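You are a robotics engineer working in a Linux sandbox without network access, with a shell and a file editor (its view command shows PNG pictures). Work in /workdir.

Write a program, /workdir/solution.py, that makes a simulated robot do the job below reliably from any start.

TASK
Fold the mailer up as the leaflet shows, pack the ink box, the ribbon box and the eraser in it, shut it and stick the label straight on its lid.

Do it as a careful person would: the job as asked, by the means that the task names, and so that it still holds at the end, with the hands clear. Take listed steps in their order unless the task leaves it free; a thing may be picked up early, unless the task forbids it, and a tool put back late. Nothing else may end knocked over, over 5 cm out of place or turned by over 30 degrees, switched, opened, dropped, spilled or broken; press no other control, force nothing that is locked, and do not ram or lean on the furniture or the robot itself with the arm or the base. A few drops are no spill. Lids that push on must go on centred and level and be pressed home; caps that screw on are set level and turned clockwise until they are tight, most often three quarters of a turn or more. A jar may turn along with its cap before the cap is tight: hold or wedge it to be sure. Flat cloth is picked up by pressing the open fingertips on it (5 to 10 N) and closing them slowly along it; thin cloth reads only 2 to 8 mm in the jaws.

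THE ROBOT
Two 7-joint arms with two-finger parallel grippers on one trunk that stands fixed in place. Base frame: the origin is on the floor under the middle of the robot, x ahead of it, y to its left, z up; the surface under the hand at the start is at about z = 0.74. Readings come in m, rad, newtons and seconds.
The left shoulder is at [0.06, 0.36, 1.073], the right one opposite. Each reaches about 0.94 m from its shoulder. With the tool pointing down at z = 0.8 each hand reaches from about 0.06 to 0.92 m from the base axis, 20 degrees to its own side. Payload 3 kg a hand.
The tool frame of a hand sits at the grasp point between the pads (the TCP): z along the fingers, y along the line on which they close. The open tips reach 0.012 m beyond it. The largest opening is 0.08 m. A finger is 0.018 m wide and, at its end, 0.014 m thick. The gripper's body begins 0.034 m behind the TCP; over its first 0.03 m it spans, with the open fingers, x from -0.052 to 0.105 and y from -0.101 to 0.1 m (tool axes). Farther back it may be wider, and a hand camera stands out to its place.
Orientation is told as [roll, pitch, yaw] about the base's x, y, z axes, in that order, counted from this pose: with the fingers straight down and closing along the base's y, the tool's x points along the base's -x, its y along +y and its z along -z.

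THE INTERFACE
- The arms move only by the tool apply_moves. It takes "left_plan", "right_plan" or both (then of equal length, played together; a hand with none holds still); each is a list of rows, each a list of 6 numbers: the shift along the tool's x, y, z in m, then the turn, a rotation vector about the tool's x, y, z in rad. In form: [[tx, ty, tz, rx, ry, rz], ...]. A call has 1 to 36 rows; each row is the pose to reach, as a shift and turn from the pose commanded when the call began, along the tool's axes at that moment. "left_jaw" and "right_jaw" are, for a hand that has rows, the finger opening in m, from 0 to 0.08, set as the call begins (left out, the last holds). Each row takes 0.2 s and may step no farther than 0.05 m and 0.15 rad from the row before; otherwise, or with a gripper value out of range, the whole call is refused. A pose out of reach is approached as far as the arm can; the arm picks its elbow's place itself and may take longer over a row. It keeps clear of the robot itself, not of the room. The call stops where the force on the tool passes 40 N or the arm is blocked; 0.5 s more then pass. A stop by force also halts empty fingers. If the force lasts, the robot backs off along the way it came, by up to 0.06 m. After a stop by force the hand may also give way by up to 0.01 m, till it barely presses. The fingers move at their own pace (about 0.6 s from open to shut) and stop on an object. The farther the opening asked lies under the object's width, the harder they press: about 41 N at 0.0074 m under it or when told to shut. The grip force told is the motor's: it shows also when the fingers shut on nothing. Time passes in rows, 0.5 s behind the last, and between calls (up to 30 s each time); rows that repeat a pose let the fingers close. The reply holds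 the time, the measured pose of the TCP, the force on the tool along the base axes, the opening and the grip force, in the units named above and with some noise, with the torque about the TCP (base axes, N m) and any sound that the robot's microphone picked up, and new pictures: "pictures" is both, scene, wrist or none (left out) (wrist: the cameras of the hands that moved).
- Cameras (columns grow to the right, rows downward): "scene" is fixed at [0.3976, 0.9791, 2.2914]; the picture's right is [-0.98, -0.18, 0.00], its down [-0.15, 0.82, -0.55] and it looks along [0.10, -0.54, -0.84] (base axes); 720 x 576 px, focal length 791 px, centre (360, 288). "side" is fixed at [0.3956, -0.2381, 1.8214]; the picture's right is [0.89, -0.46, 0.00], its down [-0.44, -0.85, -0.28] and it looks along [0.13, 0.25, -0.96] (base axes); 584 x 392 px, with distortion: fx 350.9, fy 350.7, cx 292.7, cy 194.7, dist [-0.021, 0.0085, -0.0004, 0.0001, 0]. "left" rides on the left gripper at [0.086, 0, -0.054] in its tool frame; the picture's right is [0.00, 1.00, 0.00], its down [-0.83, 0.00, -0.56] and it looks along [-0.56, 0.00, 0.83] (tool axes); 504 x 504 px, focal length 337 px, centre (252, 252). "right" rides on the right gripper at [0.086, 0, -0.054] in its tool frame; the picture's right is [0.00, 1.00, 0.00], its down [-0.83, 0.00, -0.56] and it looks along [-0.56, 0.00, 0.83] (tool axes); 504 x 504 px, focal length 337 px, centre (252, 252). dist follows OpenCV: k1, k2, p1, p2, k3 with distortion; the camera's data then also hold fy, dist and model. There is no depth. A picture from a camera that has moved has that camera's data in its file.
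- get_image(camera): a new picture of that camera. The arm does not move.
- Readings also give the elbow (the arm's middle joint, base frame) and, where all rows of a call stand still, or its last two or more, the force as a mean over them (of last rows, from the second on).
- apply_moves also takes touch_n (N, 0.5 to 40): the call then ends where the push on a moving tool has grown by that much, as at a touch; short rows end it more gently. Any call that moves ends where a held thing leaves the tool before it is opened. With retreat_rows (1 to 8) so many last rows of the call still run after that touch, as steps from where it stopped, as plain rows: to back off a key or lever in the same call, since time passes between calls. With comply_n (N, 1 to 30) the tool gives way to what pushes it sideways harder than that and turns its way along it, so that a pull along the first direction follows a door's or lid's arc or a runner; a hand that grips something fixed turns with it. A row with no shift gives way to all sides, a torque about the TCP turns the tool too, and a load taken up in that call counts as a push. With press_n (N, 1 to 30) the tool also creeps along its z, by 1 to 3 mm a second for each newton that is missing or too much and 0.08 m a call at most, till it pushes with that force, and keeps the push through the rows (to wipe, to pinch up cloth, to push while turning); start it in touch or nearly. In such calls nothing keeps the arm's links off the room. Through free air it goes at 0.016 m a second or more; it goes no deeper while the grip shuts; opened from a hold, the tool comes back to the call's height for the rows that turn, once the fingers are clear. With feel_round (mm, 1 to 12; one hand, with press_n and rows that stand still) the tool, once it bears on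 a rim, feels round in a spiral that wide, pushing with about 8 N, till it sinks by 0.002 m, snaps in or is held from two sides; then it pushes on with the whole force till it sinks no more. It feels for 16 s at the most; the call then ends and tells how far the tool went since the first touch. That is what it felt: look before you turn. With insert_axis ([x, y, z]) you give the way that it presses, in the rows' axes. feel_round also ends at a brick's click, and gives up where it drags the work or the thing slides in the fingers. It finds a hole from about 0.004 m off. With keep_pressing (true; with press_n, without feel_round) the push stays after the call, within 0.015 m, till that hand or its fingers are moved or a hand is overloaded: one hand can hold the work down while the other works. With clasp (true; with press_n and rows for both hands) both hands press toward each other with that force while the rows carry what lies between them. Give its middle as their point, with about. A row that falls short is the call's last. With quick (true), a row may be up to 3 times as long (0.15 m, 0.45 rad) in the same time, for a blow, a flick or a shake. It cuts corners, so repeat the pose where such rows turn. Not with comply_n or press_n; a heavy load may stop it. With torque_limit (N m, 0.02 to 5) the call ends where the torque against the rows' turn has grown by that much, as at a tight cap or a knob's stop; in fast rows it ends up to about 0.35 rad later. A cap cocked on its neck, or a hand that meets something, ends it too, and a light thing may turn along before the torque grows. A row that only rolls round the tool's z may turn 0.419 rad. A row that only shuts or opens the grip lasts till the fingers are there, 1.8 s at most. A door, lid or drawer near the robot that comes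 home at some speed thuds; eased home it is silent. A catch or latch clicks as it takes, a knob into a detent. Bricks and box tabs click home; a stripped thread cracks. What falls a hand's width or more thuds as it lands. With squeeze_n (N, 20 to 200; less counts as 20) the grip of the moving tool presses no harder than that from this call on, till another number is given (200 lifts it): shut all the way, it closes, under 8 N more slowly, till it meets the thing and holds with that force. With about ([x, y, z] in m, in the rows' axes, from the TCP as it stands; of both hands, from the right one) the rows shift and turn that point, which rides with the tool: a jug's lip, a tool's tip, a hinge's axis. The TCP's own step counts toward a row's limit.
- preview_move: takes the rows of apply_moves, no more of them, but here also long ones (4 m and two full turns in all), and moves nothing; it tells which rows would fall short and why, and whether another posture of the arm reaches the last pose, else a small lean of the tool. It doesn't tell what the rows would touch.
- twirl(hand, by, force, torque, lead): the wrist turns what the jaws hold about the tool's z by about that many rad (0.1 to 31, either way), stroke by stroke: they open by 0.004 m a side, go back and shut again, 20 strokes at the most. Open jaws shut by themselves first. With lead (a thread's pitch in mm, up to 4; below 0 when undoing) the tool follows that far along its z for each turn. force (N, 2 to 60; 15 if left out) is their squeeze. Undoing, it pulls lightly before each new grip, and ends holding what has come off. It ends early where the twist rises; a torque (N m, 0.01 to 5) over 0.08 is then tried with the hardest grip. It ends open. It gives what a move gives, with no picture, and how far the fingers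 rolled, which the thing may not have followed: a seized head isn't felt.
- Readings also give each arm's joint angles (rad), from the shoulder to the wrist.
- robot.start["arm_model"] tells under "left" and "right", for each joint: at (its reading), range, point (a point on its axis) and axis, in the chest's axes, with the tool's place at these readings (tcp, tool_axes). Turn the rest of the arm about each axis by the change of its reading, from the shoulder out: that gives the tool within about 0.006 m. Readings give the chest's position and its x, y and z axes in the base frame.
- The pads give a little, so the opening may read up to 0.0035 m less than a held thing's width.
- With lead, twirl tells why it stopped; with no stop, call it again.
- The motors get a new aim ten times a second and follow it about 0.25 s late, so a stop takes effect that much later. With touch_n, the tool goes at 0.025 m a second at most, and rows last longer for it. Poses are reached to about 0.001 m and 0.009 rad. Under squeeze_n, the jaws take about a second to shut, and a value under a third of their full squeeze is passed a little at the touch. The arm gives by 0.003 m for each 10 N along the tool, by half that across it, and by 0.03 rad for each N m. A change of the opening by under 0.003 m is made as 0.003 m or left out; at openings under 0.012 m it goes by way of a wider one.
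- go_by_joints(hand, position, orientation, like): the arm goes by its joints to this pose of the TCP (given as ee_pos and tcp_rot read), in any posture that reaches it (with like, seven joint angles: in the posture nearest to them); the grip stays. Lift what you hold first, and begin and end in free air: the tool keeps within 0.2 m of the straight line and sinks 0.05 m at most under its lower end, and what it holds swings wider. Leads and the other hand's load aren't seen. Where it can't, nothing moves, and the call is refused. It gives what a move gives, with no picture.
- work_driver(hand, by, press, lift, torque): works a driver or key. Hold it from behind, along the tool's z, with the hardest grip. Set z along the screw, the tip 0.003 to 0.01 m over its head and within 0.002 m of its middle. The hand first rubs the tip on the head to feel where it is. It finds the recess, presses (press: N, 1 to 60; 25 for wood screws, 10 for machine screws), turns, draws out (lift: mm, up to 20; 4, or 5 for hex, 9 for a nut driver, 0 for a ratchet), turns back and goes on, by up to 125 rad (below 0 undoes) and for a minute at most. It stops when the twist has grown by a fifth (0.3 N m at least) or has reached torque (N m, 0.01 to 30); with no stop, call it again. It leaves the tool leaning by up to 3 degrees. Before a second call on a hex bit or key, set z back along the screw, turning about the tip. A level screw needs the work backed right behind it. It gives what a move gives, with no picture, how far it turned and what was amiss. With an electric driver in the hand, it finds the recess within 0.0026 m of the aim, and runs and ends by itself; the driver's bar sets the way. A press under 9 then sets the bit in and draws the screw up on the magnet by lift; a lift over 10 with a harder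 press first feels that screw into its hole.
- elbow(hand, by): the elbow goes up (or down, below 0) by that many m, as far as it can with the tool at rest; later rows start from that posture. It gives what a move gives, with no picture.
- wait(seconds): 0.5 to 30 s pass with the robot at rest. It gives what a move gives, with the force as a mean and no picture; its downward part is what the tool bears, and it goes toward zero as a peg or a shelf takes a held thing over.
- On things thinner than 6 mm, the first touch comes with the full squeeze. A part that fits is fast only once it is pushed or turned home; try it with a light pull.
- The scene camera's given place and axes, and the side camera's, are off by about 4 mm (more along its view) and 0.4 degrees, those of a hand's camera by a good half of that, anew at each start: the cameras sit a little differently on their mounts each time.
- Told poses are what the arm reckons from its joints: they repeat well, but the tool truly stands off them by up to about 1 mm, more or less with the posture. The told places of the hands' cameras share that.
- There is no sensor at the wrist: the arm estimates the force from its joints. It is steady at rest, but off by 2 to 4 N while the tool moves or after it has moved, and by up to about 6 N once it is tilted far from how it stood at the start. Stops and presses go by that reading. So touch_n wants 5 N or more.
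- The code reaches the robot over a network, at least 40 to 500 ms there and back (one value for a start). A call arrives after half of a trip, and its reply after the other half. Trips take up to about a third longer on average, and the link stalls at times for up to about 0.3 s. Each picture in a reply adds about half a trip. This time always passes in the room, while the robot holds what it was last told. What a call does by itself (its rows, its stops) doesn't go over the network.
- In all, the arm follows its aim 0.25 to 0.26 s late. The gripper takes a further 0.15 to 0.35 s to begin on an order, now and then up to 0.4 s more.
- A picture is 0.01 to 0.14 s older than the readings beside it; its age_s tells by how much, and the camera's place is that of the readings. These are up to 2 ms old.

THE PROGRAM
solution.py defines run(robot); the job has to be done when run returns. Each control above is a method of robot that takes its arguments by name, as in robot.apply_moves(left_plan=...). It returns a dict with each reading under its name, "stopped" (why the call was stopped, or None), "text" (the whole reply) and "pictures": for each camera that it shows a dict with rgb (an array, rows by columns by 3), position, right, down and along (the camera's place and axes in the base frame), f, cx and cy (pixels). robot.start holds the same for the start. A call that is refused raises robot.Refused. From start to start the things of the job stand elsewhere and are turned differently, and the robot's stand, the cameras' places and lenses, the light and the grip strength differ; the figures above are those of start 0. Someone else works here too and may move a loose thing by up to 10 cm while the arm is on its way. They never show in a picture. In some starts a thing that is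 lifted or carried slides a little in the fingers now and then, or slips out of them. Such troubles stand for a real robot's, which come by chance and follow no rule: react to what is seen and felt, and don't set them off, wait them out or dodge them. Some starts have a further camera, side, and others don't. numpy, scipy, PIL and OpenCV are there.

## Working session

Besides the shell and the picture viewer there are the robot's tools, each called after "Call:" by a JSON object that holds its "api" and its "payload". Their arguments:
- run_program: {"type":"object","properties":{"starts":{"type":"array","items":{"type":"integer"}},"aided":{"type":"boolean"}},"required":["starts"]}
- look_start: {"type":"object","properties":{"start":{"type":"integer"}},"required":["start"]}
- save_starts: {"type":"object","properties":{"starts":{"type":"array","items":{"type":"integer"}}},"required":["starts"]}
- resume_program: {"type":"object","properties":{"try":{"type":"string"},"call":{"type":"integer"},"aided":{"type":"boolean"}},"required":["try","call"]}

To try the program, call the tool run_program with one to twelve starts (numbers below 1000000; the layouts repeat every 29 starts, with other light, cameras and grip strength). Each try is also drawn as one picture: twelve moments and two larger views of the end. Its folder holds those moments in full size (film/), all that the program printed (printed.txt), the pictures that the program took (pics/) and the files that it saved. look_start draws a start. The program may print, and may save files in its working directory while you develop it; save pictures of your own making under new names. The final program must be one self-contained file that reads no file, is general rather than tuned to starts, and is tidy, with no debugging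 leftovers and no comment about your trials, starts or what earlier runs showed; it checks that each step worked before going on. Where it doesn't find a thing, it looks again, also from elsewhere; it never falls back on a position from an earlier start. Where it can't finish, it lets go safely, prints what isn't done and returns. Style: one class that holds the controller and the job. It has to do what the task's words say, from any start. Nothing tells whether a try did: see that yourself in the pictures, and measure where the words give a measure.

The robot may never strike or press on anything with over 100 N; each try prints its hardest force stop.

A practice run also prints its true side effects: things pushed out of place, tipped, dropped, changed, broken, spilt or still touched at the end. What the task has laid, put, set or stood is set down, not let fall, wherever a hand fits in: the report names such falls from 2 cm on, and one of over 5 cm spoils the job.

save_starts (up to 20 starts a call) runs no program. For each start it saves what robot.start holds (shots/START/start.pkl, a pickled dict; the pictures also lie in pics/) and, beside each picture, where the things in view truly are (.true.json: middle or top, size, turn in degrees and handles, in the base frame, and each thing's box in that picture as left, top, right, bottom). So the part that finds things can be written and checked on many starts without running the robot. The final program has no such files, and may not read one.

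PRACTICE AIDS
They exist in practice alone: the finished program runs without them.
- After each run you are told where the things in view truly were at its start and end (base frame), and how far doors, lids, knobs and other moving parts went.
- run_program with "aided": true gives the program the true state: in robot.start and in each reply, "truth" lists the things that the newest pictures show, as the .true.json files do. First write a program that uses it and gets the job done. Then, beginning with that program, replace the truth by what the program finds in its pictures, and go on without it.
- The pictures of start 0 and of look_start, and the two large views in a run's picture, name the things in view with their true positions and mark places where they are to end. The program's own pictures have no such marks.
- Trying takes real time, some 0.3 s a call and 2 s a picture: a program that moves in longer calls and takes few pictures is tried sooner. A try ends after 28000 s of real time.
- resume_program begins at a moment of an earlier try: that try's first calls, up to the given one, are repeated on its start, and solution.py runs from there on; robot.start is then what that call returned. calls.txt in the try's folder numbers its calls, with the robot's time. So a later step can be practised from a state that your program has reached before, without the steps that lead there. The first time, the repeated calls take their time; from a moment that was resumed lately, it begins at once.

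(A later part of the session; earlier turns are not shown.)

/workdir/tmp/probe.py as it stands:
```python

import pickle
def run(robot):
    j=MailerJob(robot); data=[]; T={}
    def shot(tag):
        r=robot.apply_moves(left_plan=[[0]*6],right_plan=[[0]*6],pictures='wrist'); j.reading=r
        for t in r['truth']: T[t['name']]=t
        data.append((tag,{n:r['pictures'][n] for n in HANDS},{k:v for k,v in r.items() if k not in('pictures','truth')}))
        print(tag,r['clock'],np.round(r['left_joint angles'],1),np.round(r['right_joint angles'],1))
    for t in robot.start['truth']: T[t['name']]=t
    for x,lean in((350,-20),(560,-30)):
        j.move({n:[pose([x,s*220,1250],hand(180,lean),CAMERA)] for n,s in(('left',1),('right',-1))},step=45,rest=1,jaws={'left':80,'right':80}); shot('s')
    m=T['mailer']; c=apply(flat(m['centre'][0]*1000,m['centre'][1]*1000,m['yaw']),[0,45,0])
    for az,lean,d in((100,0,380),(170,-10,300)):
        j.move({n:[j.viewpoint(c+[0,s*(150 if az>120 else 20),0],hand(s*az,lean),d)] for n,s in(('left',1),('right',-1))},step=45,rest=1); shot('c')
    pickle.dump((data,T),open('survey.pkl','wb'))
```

View /workdir/tmp/a.png

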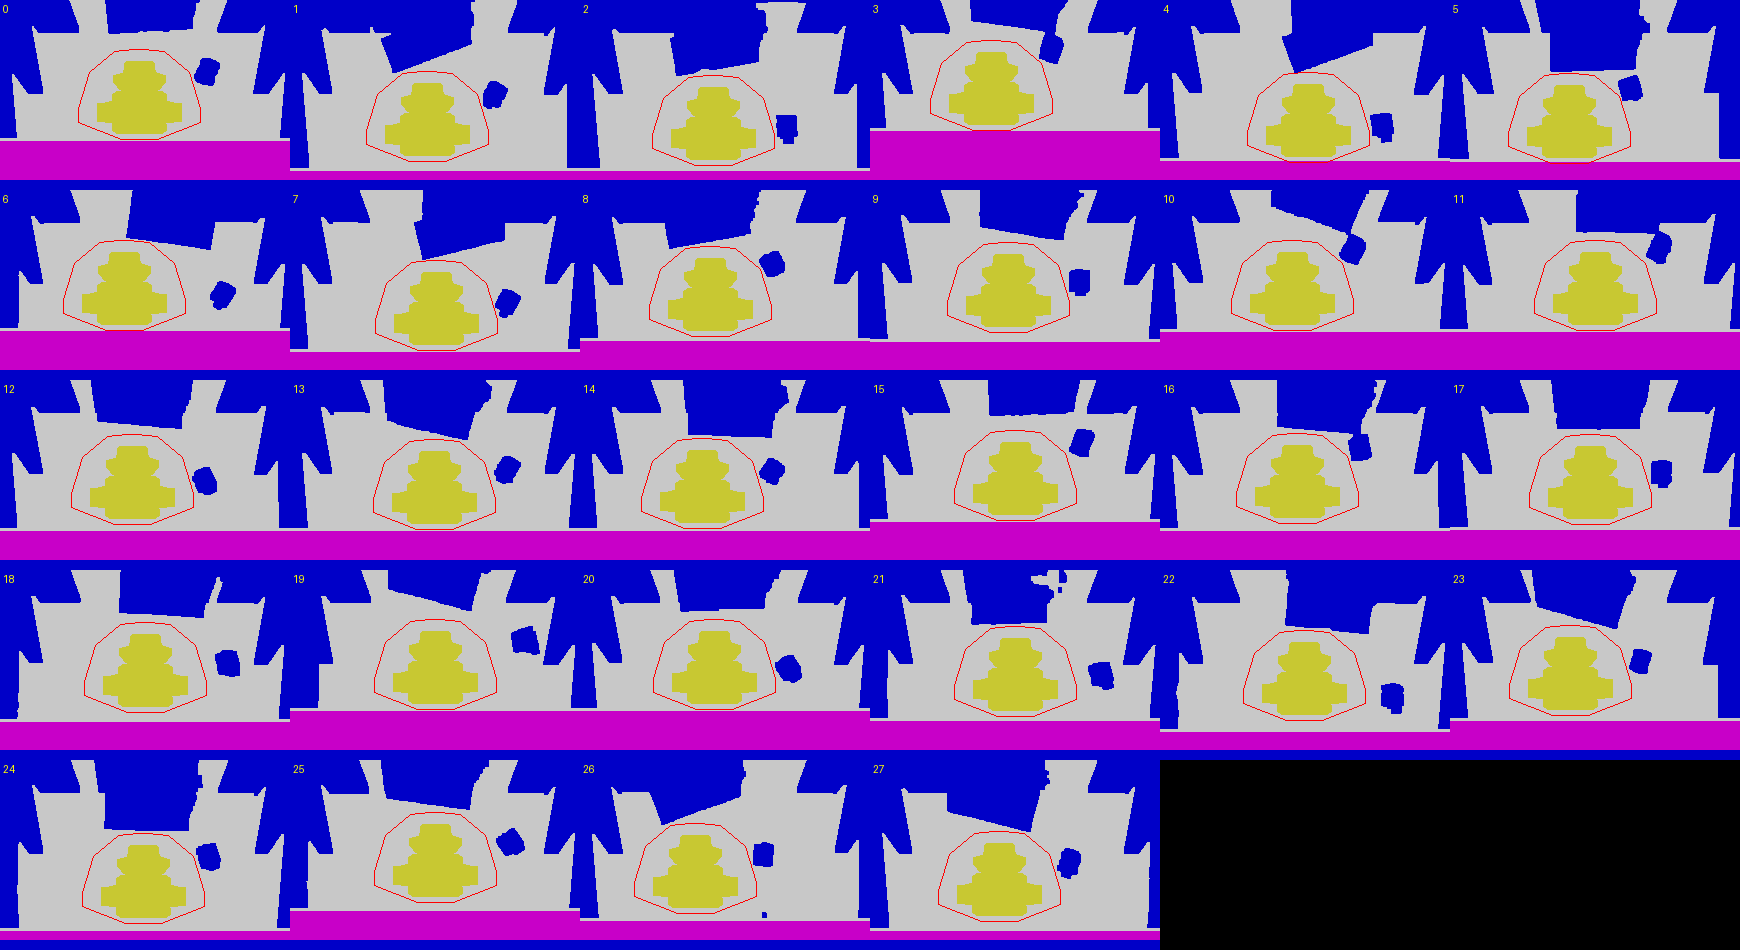

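```bash
cd /workdir; wc -l src/*; cat src/a_head.py; cat src/b_motion.py
```

```text
  155 src/a_head.py
  150 src/b_motion.py
  209 src/c_vision.py
  328 src/d_table.py
  371 src/e_fold.py
  199 src/f_finish.py
  157 src/f_label.py
   76 src/g_job.py
 1645 total
"""Folds the mailer, packs it, shuts it and labels it.

Lengths are in mm and angles in degrees. A hand's pose is a 4x4 matrix with the tool's axes
and its origin between the fingertips. The mailer's frame has its origin under the middle of
the base panel, y toward the lid and z up.
"""
import re

import cv2
import numpy as np
from scipy.optimize import least_squares
from scipy.spatial.transform import Rotation

TABLE = 740.0
TIP = 12.0
PIXEL = 0.5
HANDS = ('left', 'right')
SIGN = {'left': -1, 'right': 1}
PARTNER = {'left': 'right', 'right': 'left'}
SHOULDER = {name: np.array([60, -360 * sign, 1073]) for name, sign in SIGN.items()}
WRIST = 219
DOWN = np.diag([1.0, -1.0, -1.0])
CAMERA = np.array([86.0, 0.0, -54.0 - TIP])
CAMERA_AXIS = np.array([-0.56, 0.0, 0.83])

CARD = 3.0
# name: parent, direction away from the hinge, the hinge's place in that direction, outline when flat
MIDDLE_PANELS = {
    'base': (None, None, None, [(93.3, -51.5), (93.3, 51.5)]),
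    'front': ('base', (0, -1), 51.5, [(90, -107.5), (90, -51.5)]),
    'back': ('base', (0, 1), 51.5, [(90, 51.5), (90, 108.3)]),
    'lid': ('back', (0, 1), 108.3, [(82, 108.3), (82, 208)]),
    'tuck': ('lid', (0, 1), 208, [(76.5, 208), (76.5, 236), (74.5, 244.5), (70, 250.5), (62, 255.5), (54, 257)]),
}
EAR = [(90, 54), (132.5, 54), (136, 58), (136, 89), (113, 103.5), (90, 105)]
SIDE_PANELS = {
    'front ear': ('front', 90, [(x, -y) for x, y in EAR]),
    'back ear': ('back', 90, EAR),
    'wing': ('lid', 82, [(82, 110), (90, 111.5), (99, 116), (108, 123.5), (120, 138), (128.5, 152), (128.5, 183), (82, 199)]),
    'outer': ('base', 93.3, [(93.3, -52.5), (150.4, -52.5), (150.4, 52.5), (93.3, 52.5)]),
    'ridge': ('outer', 150.4, [(150.4, -48.5), (157.1, -48.5), (157.1, 48.5), (150.4, 48.5)]),
    'inner': ('ridge', 157.1, [(157.1, -48.3), (210, -45.7), (210, 45.7), (157.1, 48.3)]),
}
PANELS = {name: (parent, out, hinge, np.array(half + [(-x, y) for x, y in half[::-1]]))
          for name, (parent, out, hinge, half) in MIDDLE_PANELS.items()}
PANELS.update({f'{side} {name}': (parent if parent in MIDDLE_PANELS else f'{side} {parent}', (sign, 0), hinge,
                                  np.array(outline) * [sign, 1])
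               for side, sign in SIGN.items() for name, (parent, hinge, outline) in SIDE_PANELS.items()})
HINGES = list(PANELS)[1:]
ITEMS = {'ink box': (72, 44, 18), 'ribbon box': (76, 40, 17), 'eraser': (66, 30, 17)}
# item: its place along the tray, and the roll and height of the fingertips that lay it there
SLOTS = {'ink box': (-40, 12, 15), 'ribbon box': (42, -12, 15), 'eraser': (2, 0, 21)}
FEEDER = 59
AIR = (560, -300, TABLE + 230)

CELL = 5
GRID = np.stack(np.meshgrid(np.arange(100, 1050, CELL), np.arange(-700, 750, CELL), [TABLE], indexing='ij'), -1)[:, :, 0]
# What the hands sweep while they fold, in the mailer's frame: near the table, and lower than an item.
WORK_ZONE = [(90, -135), (305, -50), (305, 20), (250, 200), (125, 305), (25, 315)]
LOW_ZONE = [(90, -140), (280, -50), (280, 20), (150, 200), (40, 290)]
HAND_OUTLINE = np.array([(x, y, -44) for x in (-26, 0, 26) for y in np.linspace(-102, 102, 9)]
                        + [(x, y, -55) for x in (-53, 65, 106) for y in (-19, 19)])


def cos(degrees):
    return np.cos(np.radians(degrees))


def sin(degrees):
    return np.sin(np.radians(degrees))


def spin(vector):
    """The turn given by a rotation vector in rad."""
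    return cv2.Rodrigues(np.asarray(vector, float))[0]


def rot(axis, degrees):
    """The turn about the axis 'x', 'y' or 'z'."""
    return spin(np.radians(degrees) * np.eye(3)['xyz'.index(axis)])


def pose(point, turn=np.eye(3), at=(0, 0, 0)):
    """The pose with this turn whose own point `at` lies at `point`."""
    matrix = np.eye(4)
    matrix[:3, :3] = turn
    matrix[:3, 3] = np.asarray(point, float) - turn @ np.asarray(at, float)
    return matrix


def hand(azimuth, lean=0, roll=0):
    """Fingers down, camera toward `azimuth`; the body leans that way and rolls to its left."""
    return rot('z', azimuth) @ rot('y', lean) @ rot('x', -roll) @ DOWN


def flat(x, y, yaw):
    """A frame on the table."""
    return pose([x, y, TABLE], rot('z', yaw))


def polar(radius, degrees, across=0):
    """The point at `radius` along a ray and `across` behind it (clockwise)."""
    return np.array([radius * cos(degrees) + across * sin(degrees), radius * sin(degrees) - across * cos(degrees)])


def raised(target, height):
    return pose([0, 0, height]) @ target


def heading(matrix):
    return np.degrees(np.arctan2(matrix[1, 0], matrix[0, 0]))


def corners(*spans):
    return np.stack(np.meshgrid(*spans), -1).reshape(-1, len(spans))


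def apply(matrix, points):
    return np.asarray(points, float) @ matrix[:3, :3].T + matrix[:3, 3]


def climb(score, place, steps):
    """The frame in the plane of `place` with the best score nearby, by ever smaller shifts and turns."""
    for step in steps:
        moves = [pose([x, y, 0], rot('z', yaw)) for x, y, yaw in step * np.r_[np.eye(3), -np.eye(3)]]
        for _ in range(15):
            best = max([place] + [place @ move for move in moves], key=score)
            if best is place:
                break
            place = best
    return place


def wrap(degrees, period=360):
    return (degrees + period / 2) % period - period / 2


class MailerJob:
    """The controller of both arms and the job that they do."""

    def __init__(self, robot):
        self.robot = robot
        self.reading = robot.start
        self.aim = {name: self.measured(name) for name in HANDS}
        self.jaw = {}
        self.mount = {name: np.eye(4) for name in HANDS}
        self.grey = {}
        self.brown = {name: np.array([0.23, -0.015]) for name in HANDS}
        self.base = None
        self.main, self.other = 'right', 'left'
        self.items = {}
        self.label = self.grip = self.edge = self.room = self.footing = None
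        self.label_grips = [(0, 0), (0, -25), (180, 0), (180, -35), (180, -50), (0, -45)]
        self.angle = dict.fromkeys(HINGES, 0.0)

    # ---------------------------------------------------------------- moving

    def measured(self, name):
        turn = Rotation.from_euler('xyz', self.reading[name + '_tcp_rot']).as_matrix() @ hand(180)
        return pose(1000 * np.array(self.reading[name + '_ee_pos']), turn, (0, 0, -TIP))

    def rows(self, name, poses):
        """The poses as rows of apply_moves."""
        shift = pose([0, 0, -TIP])
        start = np.linalg.inv(self.aim[name] @ shift)
        steps = [start @ target @ shift for target in poses]
        return [[*(step[:3, 3] / 1000).tolist(), *Rotation.from_matrix(step[:3, :3]).as_rotvec().tolist()]
                for step in steps]

    def subdivide(self, paths, step, turn):
        """Paths of equal length whose rows are at most `step` mm and `turn` degrees apart."""
        legs = max(len(path) for path in paths.values())
        paths = {name: [self.aim[name], *path, *[path[-1]] * (legs - len(path))] for name, path in paths.items()}
        result = {name: [] for name in paths}
        for leg in range(legs):
            ends = {name: (path[leg], path[leg + 1]) for name, path in paths.items()}
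            turns = {name: Rotation.from_matrix(a[:3, :3].T @ b[:3, :3]) for name, (a, b) in ends.items()}
            count = max(max(np.linalg.norm(b[:3, 3] - a[:3, 3]) / step, np.degrees(turns[name].magnitude()) / turn)
                        for name, (a, b) in ends.items())
            count = int(np.ceil(count - 1e-6))
            for name, (a, b) in ends.items():
                for part in np.arange(1, count + 1) / count:
                    result[name].append(pose(a[:3, 3] + part * (b[:3, 3] - a[:3, 3]),
                                             a[:3, :3] @ (turns[name] ** part).as_matrix()))
        return result

    def move(self, paths, step=30, turn=7, rest=1, jaw=None, patient=True, **options):
        """Takes the hands through their poses. Returns whether a touch that was asked for ended it.
        Card that slips under a finger gives a jolt that stops both arms; after one such stop they go on."""
        paths = {name: path + [paths[name][-1]] * (rest + (not path)) for name, path in self.subdivide(paths, step, turn).items()}
        orders = {}
        for name in paths:
            if jaw not in (None, self.jaw.get(name)):
                self.jaw[name], orders[name + '_jaw'] = jaw, jaw / 1000
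        while any(paths.values()):
            plans = {name: self.rows(name, path[:22]) for name, path in paths.items()}
            count = len(next(iter(plans.values())))
            self.reading = self.robot.apply_moves(**{name + '_plan': rows for name, rows in plans.items()},
                                                  **orders, **options)
            stop = self.reading['stopped']
            if not stop and 'out of reach' not in self.reading['text']:
                orders = {}
                self.aim.update({name: path[count - 1] for name, path in paths.items()})
                paths = {name: path[count:] for name, path in paths.items()}
                continue
            before, self.aim = self.aim, {name: self.measured(name) for name in HANDS}
            if orders:
                self.jaw.update(dict.fromkeys(paths))
            if not stop:
                raise RuntimeError('a pose is out of reach')
            if 'as was asked' in stop:
                return True
            if 'left the tool' not in stop:
                if not patient or max(np.linalg.norm(self.reading[name + '_wrist_force']) for name in HANDS) > 25:
                    raise RuntimeError(stop)
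                patient = False
            for name in before.keys() - paths.keys():
                if np.linalg.norm((before[name] - self.aim[name])[:3, 3]) > 2:
                    self.move({name: [before[name]]}, step=3, patient=False)
            row = re.search(r'row (\d+)', stop)
            count = max(int(row.group(1)) - 2, 0) if row else count - 1
            return self.move({name: path[count:] for name, path in paths.items()}, step, turn, 4, jaw, patient, **options)
        return False

    def settle(self, targets, **options):
        """Moves through free air and takes up what the hands stand off their aim."""
        self.move({name: [target] for name, target in targets.items()}, step=20, rest=2, **options)
        self.aim.update({name: self.measured(name) for name in targets})

    @staticmethod
    def twist(name, target):
        """The hand's heading, counted outward from straight ahead, in the range that its wrist can turn through."""
        side = np.cross(target[:3, 1], [0, 0, -1])
        return wrap(-SIGN[name] * np.degrees(np.arctan2(side[1], side[0])) - 125) + 125

    @staticmethod
    def roomy(name, target):
        """The pose, shifted ahead as far as it takes to keep the wrist off the shoulder."""
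        while True:
            offset = apply(target, (0, 0, -WRIST)) - SHOULDER[name]
            along = offset @ target[:3, 2]
            if np.hypot(along, np.sqrt(offset @ offset - along ** 2) - 88) > 185:
                return target
            target = pose([3, 0, 0]) @ target

    def travel(self, name, target, height=110, jaw=None):
        """Goes up, out to its own side, along while it turns the way round that the wrist allows, in and down."""
        start, sign, via = self.aim[name], SIGN[name], []
        twists = self.twist(name, start), self.twist(name, target)
        if np.linalg.norm((target - start)[:2, 3]) > 25 or np.ptp(twists) > 20:
            first, last = (raised(end, max(TABLE + height - end[2, 3], 0)) for end in (start, target))
            out, back = (pose([0, -sign * max(sign * (end - self.aim[PARTNER[name]])[1, 3] + 280, 0), 0]) @ end
                         for end in (first, last))
            halfway = [pose((out + back)[:3, 3] / 2, hand(-sign * np.mean(twists)))] * int(np.ptp(twists) > 140)
            way = [self.roomy(name, step) for step in self.subdivide({name: [first, out, *halfway, back]}, 40, 8)[name]]
            try:
                self.move({name: way}, step=48, turn=8.1, rest=0, jaw=jaw)
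            except RuntimeError as trouble:
                if 'out of reach' not in str(trouble) or self.aim[name][2, 3] < TABLE + 115:
                    raise
                self.straighten(name, self.roomy(name, raised(back, max(TABLE + 240 - back[2, 3], 0))))
            if back[2, 2] < -cos(32):
                self.straighten(name)
            via = [last]
        self.move({name: [*via, target]}, rest=2, jaw=jaw)
        self.aim[name] = self.measured(name)

    def withdraw(self, name):
        side = -SIGN[name]
        self.travel(name, pose([480, side * (380 + max(side * self.base[1, 3], 0)), 1040], hand(180)), height=200)

    def straighten(self, name, goal=None):
        """Brings the elbow up and a little outward, away from the other arm; the hand ends at `goal`, or where it is."""
        target, joints = self.aim[name] if goal is None else goal, np.array(self.reading[name + '_joint angles'])
        x, y = (apply(target, (0, 0, -WRIST)) - SHOULDER[name])[:2]
        bearing = SIGN[name] * np.arctan2(y, x)
        like = np.array([bearing - 0.2, joints[1], 0.2, joints[3], 0, max(joints[5], 0.5),
                         np.radians(self.twist(name, target) - 180) + bearing])
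        if goal is None and abs(joints[2] - like[2]) < 0.25 and abs(joints[4]) < 2:
            return
        angles = Rotation.from_matrix(target[:3, :3] @ hand(180).T).as_euler('xyz')
        try:
            self.reading = self.robot.go_by_joints(hand=name, position=(apply(target, (0, 0, -TIP)) / 1000).tolist(),
                                                   orientation=angles.tolist(), like=like.tolist())
        except self.robot.Refused:
            return
        self.aim[name] = self.measured(name)

    def recover(self, trouble):
        """Sets down what is carried, lets go and lifts both hands after a step has failed."""
        print('trouble:', trouble)
        self.aim = {name: self.measured(name) for name in HANDS}
        for name in HANDS:
            try:
                if self.reading[name + '_opening'] > 0.02 and self.jaw.get(name) == 0:
                    self.move({name: [raised(self.aim[name], TABLE + 5 - self.aim[name][2, 3])]}, step=5, touch_n=6)
                if self.aim[name][2, 3] < TABLE + 150:
                    self.let_go(name, 20)
            except RuntimeError as further:
                print('trouble:', further)

    def viewpoint(self, target, turn, distance):
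        """The pose from which the hand's camera looks at `target`."""
        return pose(target, turn, CAMERA + distance * CAMERA_AXIS)
```

```bash
cd /workdir; cat dev/mk.sh dev/final.sh dev/ed.py dev/lg.sh; cat dev/probe.py
```

```text
#!/bin/bash
# usage: mk.sh 'python body of run(robot)'
cd /workdir; (cat src/*.py | sed '/^def run(robot)/,$d'; cat dev/stub.py dev/probe.py; echo "def run(robot):"; echo "$1" | sed 's/^/    /') > solution.py; python3 -m pyflakes solution.py 2>/dev/null; python3 -m py_compile solution.py
#!/bin/bash
# builds the stripped, self-contained solution.py
cd /workdir; cat src/*.py | grep -v 'self\.mark(' > solution.py; python3 -m pyflakes solution.py 2>/dev/null; python3 -m py_compile solution.py; grep -n 'ab(' solution.py | grep -v 'rub_lab\|_label(' ; wc -l solution.py
def sub(f,a,b,n=1):
    f='/workdir/src/'+{'a':'a_head','b':'b_motion','c':'c_vision','d':'d_table','e':'e_fold','f':'f_finish','l':'f_label','g':'g_job'}[f]+'.py'
    s=open(f).read(); assert s.count(a)>=1,(f,a); s=s.replace(a,b) if n==0 else s.replace(a,b,n); open(f,'w').write(s)
def redef(f,name,new):
    "replaces a whole method"
    import re
    f='/workdir/src/'+{'a':'a_head','b':'b_motion','c':'c_vision','d':'d_table','e':'e_fold','f':'f_finish','l':'f_label','g':'g_job'}[f]+'.py'
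    s=open(f).read(); m=re.search(r'(    @staticmethod\n)?    def %s\(.*?(?=\n    @static|\n    def |\n    # ---|\n\n\ndef |\Z)'%name,s,re.S); assert m,name
    s=s[:m.start()]+(new.strip('\n')+'\n' if new else '')+s[m.end()+(0 if new else 1):]; open(f,'w').write(s)
#!/bin/bash
# usage: lg.sh run_glob from to
f=$(ls -d /workdir/runs/$1* | head -1)/log.txt
awk -F'[][]' -v a=${2:-0} -v b=${3:-9999} '$2>=a && $2<=b' $f | sed -E 's/ q[-0-9.,]+//g; s/dev\.//; s/^\[([0-9]+)\] [0-9]+s/\1/; s/ y-?0 t0\)/)/; s/ [LR][bf]e=7[4-8]//g; s/the arm would meet the other arm/arm/; s/stopped in //; s/the force on the tool passed its limit//' | cut -c1-${4:-160}
ALL=['prepare()','raise_walls()','turn_ears_in()','roll_sides()','pack_items()','shut_lid()','stick_label()']
def dropper(j):
    where={'ink box':-58,'ribbon box':48,'eraser':38}; c=j.carry; done=set(); pk=j.pack; cur=[None]
    def pack(i): cur[0]=i; pk(i)
    def carry(name,way):
        i=cur[0]
        if i in done: return c(name,way)
        done.add(i); p=way[2].copy(); p[0,3]=where[i]; c(name,[*way[:2],p]); j.go(name,p,jaw=ITEMS[i][1]+8,rest=4); j.go(name,p,jaw=0,rest=4); j.go(name,*way[2:])
    j.pack=pack; j.carry=carry
def crease(j): j.ensure(j.crease_front, lambda: j.inspect({'front': 86}, ['back','lid','tuck','left front ear','right front ear']) < 7)
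```

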